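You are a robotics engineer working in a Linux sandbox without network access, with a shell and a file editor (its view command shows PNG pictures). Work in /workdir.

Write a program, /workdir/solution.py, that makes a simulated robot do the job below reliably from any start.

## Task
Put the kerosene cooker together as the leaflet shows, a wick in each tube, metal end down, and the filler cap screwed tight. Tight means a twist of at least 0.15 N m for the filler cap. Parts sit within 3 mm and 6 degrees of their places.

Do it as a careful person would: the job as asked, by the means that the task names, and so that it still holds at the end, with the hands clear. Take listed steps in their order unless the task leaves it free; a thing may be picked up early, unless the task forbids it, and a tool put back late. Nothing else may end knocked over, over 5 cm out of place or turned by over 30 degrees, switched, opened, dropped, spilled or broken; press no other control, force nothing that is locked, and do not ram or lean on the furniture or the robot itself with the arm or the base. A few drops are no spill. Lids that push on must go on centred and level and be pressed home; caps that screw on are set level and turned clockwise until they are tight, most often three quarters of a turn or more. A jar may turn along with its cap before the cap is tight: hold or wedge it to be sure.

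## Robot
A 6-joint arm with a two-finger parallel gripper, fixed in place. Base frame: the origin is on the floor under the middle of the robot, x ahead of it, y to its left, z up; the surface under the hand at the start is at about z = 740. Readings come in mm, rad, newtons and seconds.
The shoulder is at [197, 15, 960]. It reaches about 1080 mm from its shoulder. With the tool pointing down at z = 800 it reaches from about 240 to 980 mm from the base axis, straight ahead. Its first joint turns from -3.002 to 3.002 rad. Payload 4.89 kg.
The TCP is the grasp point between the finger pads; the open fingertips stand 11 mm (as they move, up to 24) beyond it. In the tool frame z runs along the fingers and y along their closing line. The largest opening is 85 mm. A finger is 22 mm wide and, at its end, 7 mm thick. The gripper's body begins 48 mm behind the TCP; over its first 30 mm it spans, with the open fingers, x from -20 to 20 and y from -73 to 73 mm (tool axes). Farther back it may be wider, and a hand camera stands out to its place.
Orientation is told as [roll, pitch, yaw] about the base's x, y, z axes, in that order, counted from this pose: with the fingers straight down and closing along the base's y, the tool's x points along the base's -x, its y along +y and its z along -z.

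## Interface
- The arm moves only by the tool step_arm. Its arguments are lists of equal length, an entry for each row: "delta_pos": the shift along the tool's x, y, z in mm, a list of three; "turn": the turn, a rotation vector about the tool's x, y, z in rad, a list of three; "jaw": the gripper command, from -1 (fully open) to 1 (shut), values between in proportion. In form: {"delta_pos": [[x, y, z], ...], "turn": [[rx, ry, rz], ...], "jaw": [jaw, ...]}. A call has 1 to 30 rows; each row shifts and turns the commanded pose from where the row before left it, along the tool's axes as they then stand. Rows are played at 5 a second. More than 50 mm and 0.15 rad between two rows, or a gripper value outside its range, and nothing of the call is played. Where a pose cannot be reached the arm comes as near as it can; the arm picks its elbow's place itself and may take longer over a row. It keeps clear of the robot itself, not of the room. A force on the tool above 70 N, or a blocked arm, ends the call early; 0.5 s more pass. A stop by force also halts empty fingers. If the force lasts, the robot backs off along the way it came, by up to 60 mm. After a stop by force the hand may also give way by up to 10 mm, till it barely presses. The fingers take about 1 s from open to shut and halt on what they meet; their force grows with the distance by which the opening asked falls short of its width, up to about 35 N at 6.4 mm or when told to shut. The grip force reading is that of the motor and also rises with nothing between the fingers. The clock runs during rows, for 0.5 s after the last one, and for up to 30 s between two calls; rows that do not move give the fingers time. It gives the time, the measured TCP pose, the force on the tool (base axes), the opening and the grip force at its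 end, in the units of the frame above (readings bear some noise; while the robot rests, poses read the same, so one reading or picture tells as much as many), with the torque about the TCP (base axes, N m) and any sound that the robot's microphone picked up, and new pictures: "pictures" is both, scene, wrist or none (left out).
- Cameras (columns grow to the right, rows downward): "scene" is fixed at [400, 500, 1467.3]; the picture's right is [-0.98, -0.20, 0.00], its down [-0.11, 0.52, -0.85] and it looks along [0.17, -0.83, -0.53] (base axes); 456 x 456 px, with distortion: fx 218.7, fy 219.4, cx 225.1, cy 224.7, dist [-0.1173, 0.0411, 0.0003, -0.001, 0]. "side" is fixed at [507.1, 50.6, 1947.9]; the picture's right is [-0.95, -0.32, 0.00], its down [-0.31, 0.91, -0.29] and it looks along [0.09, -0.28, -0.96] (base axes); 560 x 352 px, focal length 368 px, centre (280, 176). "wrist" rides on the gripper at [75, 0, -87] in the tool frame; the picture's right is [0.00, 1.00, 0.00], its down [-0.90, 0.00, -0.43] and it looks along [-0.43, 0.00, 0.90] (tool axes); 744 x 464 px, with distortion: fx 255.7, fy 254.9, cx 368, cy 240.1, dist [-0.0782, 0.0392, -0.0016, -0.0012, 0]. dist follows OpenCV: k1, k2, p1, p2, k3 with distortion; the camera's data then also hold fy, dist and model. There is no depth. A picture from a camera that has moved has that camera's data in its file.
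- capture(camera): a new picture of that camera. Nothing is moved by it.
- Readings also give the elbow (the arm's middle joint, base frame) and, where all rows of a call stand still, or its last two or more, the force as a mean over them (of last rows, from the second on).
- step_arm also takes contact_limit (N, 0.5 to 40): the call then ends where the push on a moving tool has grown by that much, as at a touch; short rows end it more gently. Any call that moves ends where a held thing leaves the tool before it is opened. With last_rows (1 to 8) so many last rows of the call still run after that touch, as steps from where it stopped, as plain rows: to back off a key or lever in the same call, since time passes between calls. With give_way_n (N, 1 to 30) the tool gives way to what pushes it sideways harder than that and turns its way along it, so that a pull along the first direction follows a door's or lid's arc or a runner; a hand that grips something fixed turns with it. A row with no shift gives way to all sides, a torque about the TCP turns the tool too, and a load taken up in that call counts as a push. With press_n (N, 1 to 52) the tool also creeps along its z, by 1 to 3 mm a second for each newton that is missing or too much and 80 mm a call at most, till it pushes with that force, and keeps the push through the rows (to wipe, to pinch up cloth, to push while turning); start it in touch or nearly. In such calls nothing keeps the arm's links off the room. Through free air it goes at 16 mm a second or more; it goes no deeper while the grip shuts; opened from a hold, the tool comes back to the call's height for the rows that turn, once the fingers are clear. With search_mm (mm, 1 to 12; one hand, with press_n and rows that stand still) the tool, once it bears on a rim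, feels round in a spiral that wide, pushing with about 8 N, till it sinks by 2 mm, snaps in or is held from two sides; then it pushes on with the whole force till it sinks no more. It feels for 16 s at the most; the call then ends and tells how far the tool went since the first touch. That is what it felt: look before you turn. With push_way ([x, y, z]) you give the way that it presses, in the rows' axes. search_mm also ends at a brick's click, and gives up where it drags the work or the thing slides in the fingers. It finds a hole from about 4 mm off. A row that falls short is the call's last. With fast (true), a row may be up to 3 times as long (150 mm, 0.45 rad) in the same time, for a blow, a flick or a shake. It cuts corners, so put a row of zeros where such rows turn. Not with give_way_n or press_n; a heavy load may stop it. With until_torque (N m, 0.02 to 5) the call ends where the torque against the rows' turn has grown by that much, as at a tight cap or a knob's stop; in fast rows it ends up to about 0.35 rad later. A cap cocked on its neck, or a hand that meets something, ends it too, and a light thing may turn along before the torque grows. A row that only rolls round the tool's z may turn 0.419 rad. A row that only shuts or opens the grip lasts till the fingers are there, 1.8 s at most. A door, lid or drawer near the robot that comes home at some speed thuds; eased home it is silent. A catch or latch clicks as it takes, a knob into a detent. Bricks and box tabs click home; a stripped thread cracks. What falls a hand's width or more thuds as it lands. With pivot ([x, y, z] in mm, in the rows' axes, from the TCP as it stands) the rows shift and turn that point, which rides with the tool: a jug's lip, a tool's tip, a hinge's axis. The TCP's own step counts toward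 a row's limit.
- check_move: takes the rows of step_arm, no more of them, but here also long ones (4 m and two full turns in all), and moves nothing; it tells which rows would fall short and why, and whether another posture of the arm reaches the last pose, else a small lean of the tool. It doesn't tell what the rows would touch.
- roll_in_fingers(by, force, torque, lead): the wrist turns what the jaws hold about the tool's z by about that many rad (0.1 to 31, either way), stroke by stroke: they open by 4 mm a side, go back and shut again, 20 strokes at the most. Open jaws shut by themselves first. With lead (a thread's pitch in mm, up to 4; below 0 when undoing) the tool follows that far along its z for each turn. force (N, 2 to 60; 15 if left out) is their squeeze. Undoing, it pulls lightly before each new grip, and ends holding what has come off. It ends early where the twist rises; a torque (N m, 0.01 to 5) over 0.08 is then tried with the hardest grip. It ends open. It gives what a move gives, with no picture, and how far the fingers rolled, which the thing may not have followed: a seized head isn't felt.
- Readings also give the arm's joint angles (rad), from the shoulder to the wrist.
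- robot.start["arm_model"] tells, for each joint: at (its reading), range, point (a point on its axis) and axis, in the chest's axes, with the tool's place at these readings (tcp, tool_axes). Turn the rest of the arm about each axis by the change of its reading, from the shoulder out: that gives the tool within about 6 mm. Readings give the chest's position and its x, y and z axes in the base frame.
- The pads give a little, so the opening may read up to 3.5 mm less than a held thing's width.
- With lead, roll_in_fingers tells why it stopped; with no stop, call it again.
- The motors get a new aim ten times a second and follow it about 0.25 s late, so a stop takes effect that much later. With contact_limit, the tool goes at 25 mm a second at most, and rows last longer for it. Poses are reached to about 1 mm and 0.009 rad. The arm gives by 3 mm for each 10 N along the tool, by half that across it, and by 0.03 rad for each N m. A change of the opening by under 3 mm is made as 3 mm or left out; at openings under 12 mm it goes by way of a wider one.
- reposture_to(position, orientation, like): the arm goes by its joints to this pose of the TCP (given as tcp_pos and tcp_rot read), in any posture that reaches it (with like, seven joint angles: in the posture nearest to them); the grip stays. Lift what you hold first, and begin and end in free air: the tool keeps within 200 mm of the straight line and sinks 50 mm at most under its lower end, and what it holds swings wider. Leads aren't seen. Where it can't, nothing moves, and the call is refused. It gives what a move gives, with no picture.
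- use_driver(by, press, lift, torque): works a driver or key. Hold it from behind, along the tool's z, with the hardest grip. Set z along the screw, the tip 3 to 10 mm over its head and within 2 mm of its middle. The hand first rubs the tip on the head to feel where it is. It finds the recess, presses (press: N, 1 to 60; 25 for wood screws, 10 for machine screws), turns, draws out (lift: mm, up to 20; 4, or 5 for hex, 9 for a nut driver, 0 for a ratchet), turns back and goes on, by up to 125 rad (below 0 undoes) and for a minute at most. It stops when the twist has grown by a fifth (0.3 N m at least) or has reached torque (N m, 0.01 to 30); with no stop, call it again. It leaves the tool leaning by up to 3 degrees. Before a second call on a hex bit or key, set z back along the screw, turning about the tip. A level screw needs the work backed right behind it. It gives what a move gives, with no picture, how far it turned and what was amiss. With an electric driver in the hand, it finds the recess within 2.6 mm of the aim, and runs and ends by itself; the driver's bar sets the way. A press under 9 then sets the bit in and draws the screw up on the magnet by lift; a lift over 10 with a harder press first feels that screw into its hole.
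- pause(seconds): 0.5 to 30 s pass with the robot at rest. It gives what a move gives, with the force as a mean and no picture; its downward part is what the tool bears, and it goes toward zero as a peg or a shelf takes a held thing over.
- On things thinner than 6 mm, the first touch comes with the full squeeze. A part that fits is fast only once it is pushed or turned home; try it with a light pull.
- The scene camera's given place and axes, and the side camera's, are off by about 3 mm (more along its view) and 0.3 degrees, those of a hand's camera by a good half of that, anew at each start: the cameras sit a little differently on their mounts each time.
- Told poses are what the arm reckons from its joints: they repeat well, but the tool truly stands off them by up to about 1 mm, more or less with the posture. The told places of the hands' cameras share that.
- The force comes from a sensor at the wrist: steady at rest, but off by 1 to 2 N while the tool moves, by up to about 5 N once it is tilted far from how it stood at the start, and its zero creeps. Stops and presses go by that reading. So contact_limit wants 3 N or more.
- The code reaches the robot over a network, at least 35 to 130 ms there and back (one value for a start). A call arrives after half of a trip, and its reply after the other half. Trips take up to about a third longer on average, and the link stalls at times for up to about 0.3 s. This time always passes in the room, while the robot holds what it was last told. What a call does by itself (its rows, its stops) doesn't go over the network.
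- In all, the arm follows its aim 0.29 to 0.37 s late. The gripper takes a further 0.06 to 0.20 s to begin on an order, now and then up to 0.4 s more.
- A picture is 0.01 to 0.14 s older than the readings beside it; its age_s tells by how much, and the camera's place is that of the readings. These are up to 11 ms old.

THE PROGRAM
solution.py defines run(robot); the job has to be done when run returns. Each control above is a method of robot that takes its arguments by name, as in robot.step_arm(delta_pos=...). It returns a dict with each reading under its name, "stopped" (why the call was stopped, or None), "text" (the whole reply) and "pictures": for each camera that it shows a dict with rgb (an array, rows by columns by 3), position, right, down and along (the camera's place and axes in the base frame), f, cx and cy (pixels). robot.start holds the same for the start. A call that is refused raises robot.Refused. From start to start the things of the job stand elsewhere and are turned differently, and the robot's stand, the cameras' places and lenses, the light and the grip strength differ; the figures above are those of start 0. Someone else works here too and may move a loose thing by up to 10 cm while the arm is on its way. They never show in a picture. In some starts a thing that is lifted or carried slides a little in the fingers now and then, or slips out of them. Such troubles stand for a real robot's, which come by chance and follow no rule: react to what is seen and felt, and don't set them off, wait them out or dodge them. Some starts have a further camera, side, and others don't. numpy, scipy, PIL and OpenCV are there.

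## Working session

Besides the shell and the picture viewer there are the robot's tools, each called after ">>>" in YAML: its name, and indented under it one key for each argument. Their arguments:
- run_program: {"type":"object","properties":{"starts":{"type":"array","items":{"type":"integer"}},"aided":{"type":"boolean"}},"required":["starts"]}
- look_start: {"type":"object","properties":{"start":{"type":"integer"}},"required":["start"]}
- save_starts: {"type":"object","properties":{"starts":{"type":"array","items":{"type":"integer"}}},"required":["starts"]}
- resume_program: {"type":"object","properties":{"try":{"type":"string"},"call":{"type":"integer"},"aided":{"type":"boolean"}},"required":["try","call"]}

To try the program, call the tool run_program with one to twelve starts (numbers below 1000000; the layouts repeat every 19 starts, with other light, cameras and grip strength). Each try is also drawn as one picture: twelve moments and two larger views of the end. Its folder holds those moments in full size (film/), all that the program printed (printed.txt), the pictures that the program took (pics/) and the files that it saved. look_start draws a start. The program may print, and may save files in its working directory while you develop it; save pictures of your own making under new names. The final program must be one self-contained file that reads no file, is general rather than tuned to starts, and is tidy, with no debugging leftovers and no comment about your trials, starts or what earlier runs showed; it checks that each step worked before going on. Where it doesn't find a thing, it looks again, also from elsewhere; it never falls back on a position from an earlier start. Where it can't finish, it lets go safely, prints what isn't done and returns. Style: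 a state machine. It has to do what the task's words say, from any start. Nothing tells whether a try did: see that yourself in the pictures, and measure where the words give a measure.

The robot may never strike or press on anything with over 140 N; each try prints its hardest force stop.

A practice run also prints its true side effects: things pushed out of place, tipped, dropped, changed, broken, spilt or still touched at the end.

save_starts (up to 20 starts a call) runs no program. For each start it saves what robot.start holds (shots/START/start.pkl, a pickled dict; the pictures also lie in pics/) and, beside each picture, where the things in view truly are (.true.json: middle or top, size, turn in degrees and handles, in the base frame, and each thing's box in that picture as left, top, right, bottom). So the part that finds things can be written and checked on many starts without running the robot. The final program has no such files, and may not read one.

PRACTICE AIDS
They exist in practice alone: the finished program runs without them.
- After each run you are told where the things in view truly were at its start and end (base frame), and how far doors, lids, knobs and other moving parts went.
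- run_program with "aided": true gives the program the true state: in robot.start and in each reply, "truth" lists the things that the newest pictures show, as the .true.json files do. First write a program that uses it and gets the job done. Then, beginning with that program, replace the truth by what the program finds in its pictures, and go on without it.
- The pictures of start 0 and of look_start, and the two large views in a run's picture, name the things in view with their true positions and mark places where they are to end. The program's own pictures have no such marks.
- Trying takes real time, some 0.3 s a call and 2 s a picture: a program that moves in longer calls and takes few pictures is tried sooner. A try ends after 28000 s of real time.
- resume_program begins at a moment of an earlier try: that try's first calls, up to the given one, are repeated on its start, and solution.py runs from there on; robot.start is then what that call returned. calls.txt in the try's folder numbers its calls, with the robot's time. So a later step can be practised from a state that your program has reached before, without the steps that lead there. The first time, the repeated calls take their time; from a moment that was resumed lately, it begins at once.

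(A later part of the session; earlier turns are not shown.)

View /tmp/s286.png

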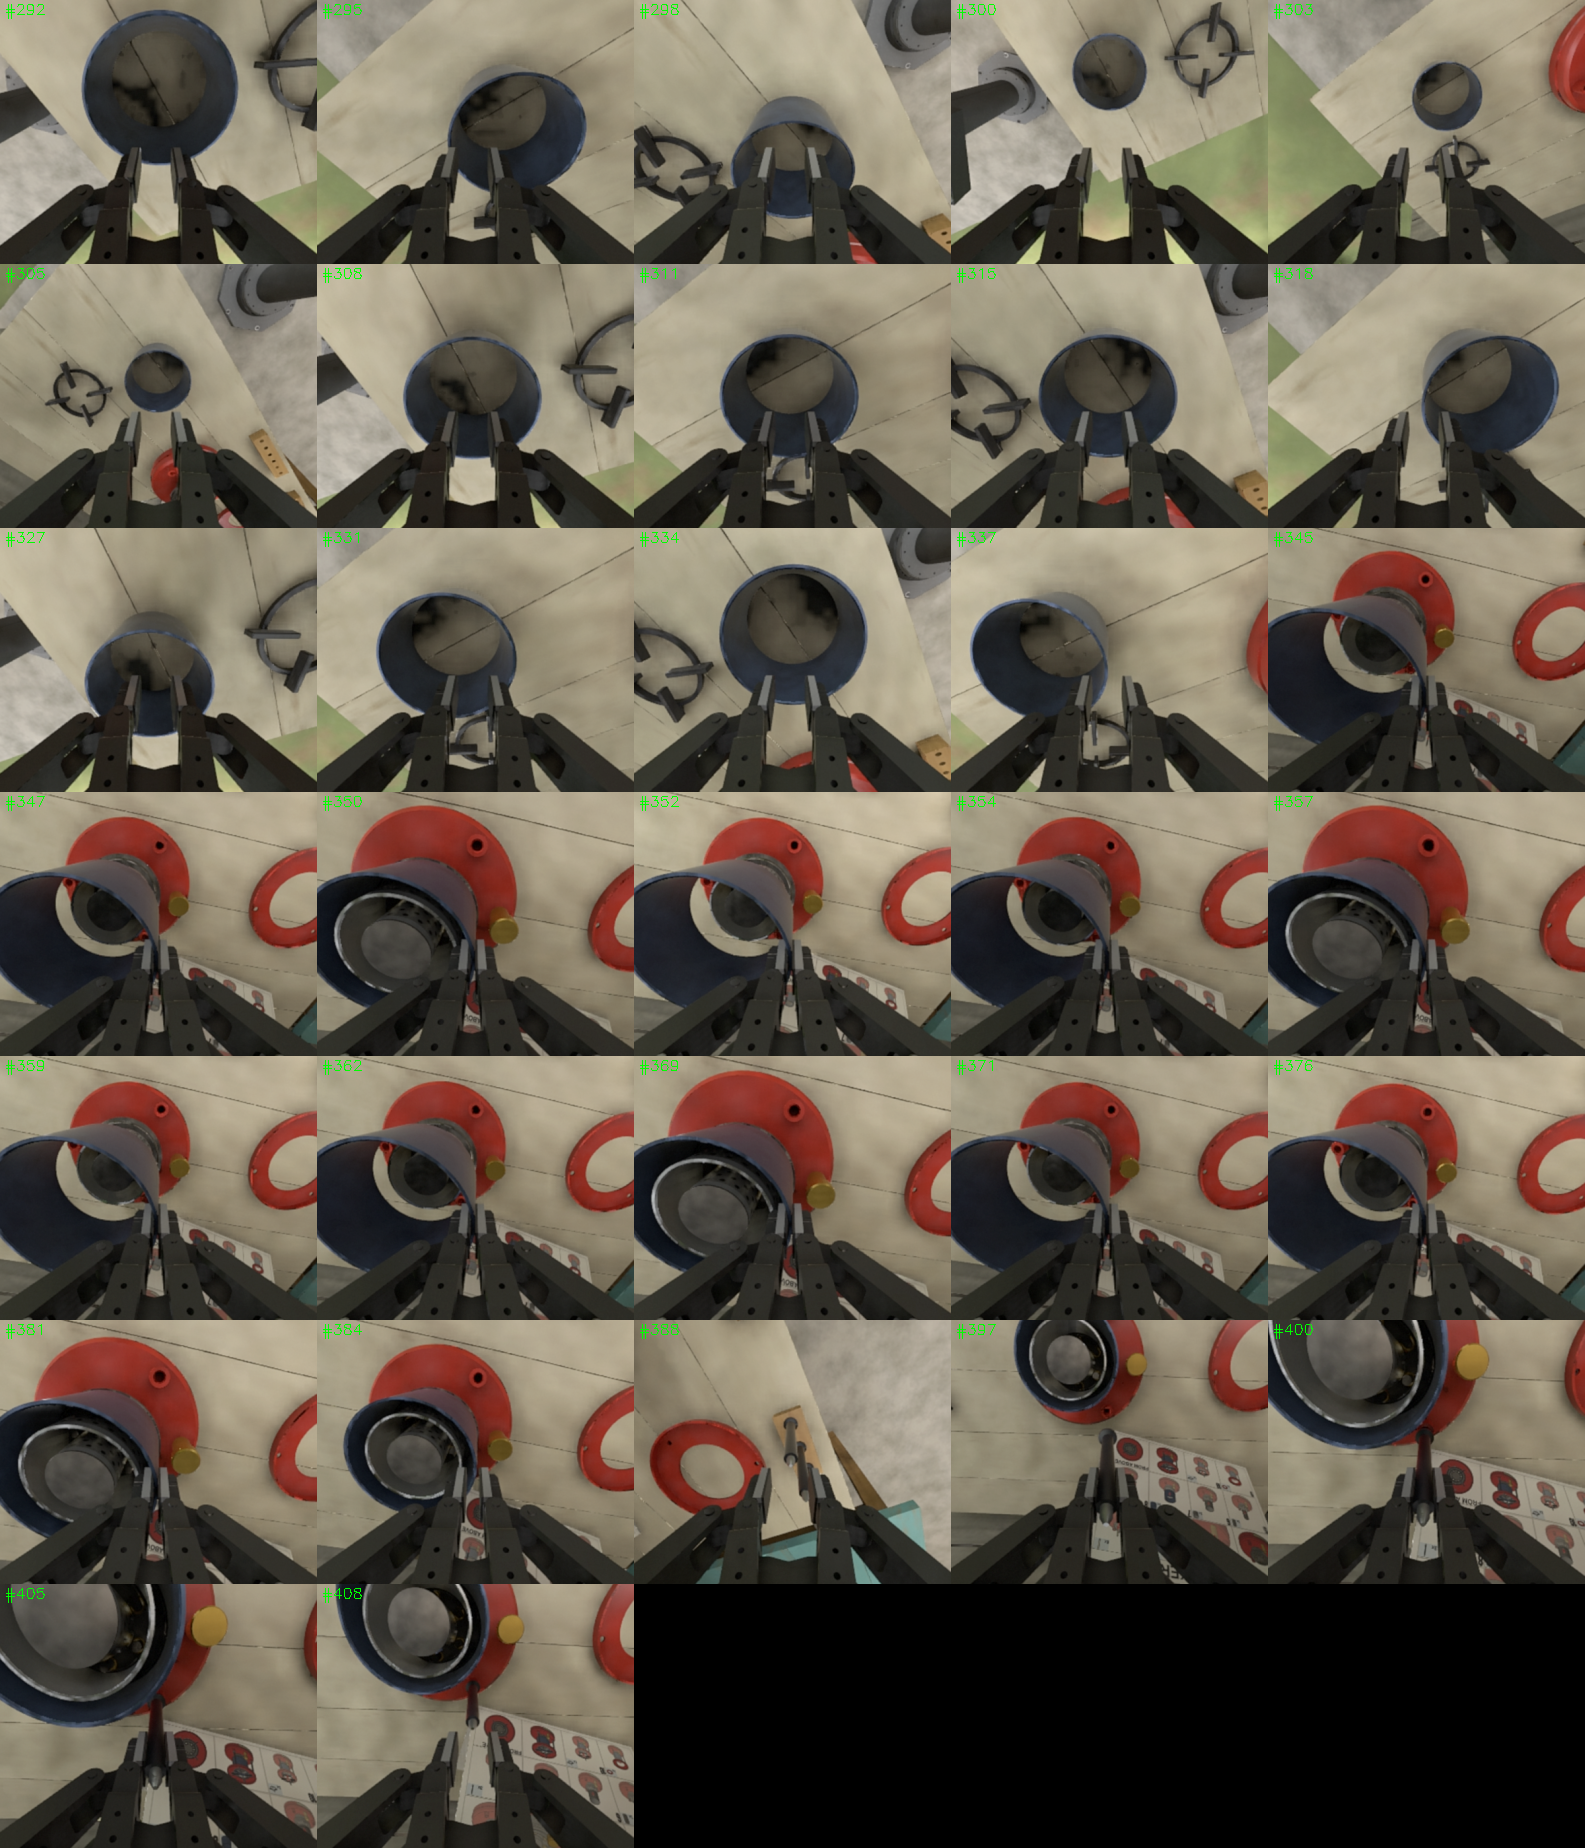

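View /tmp/a.png

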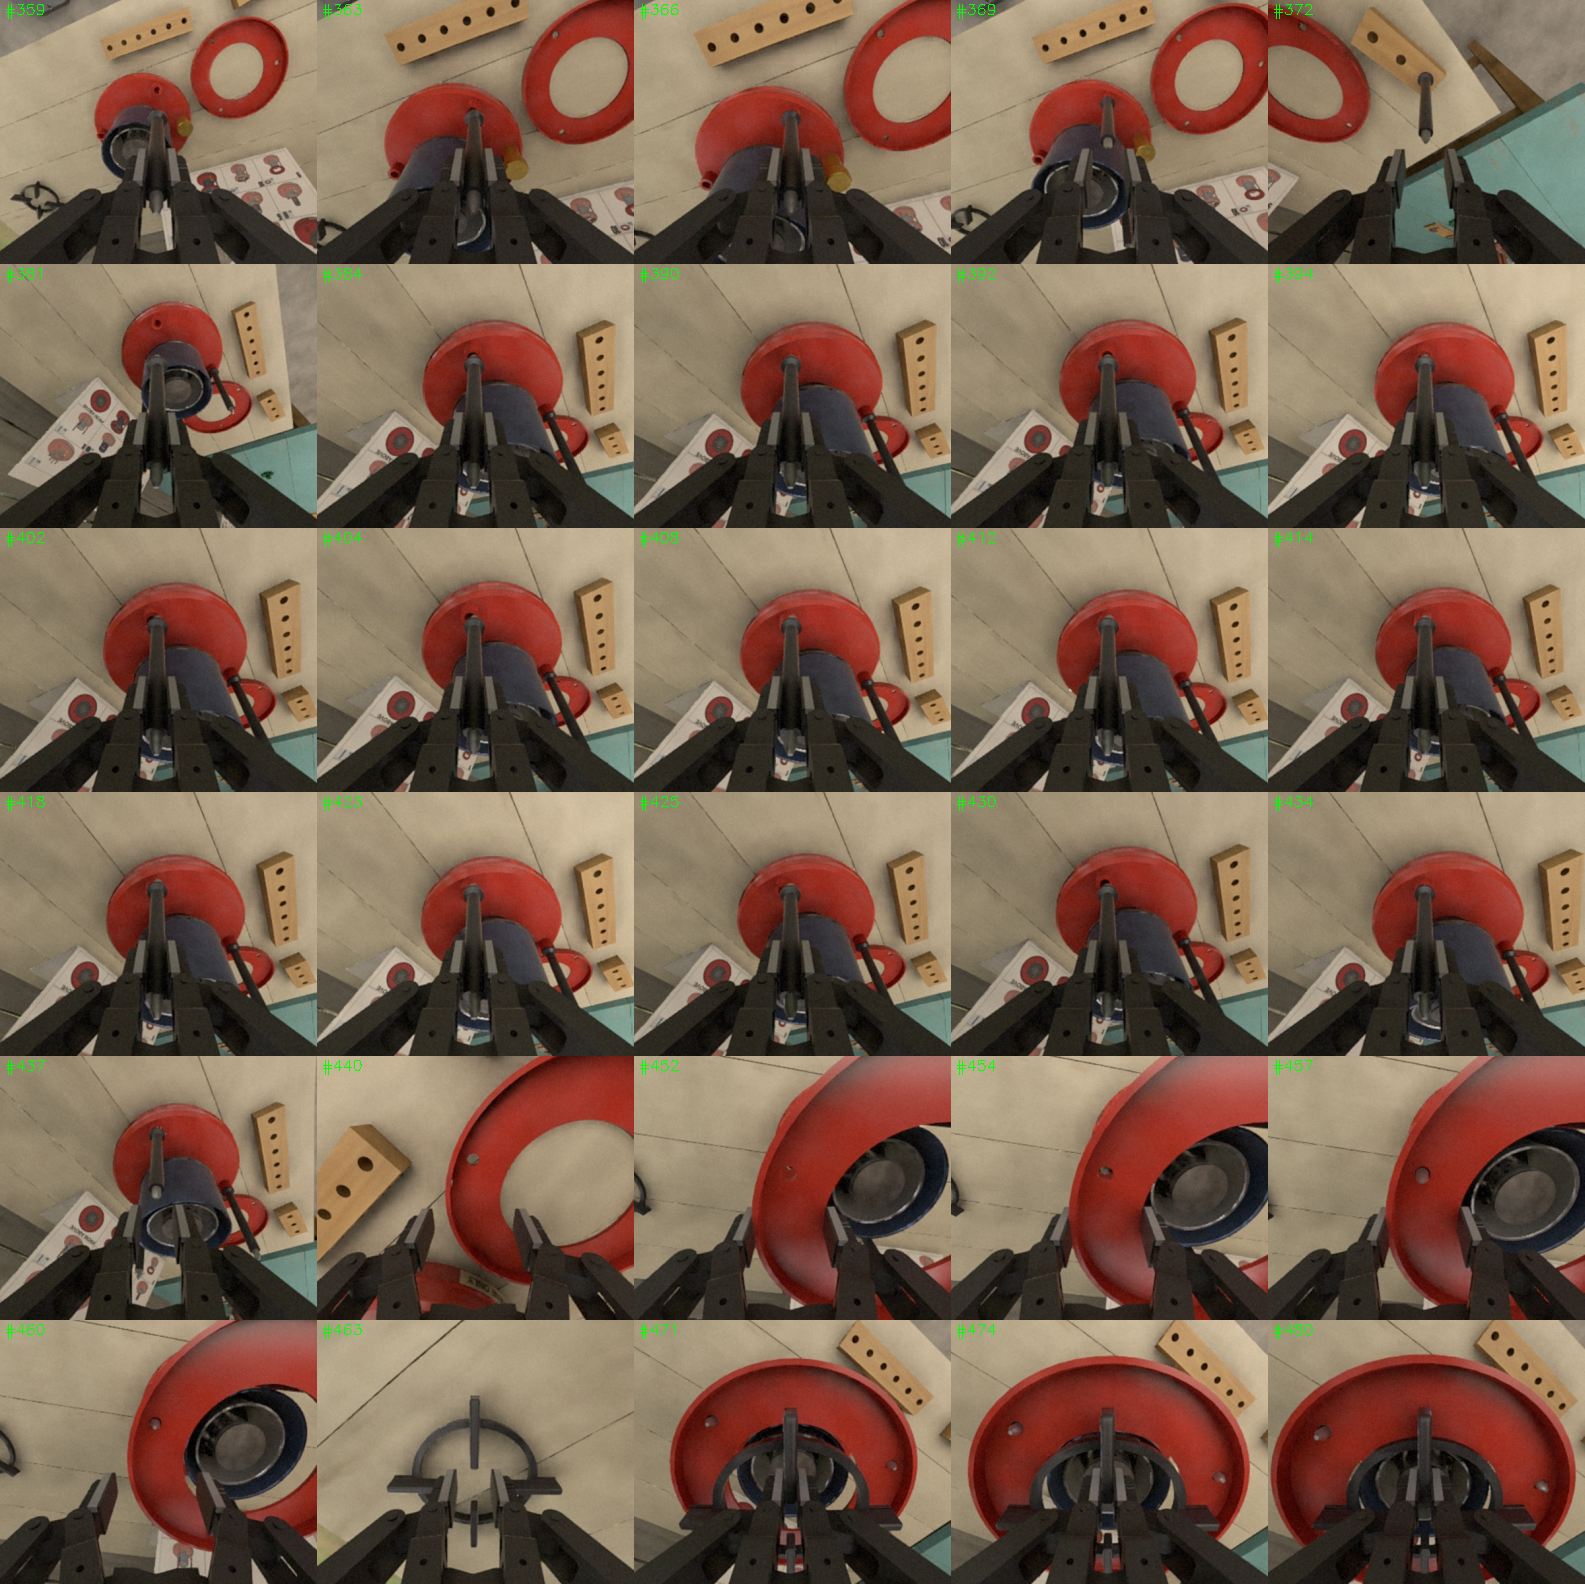

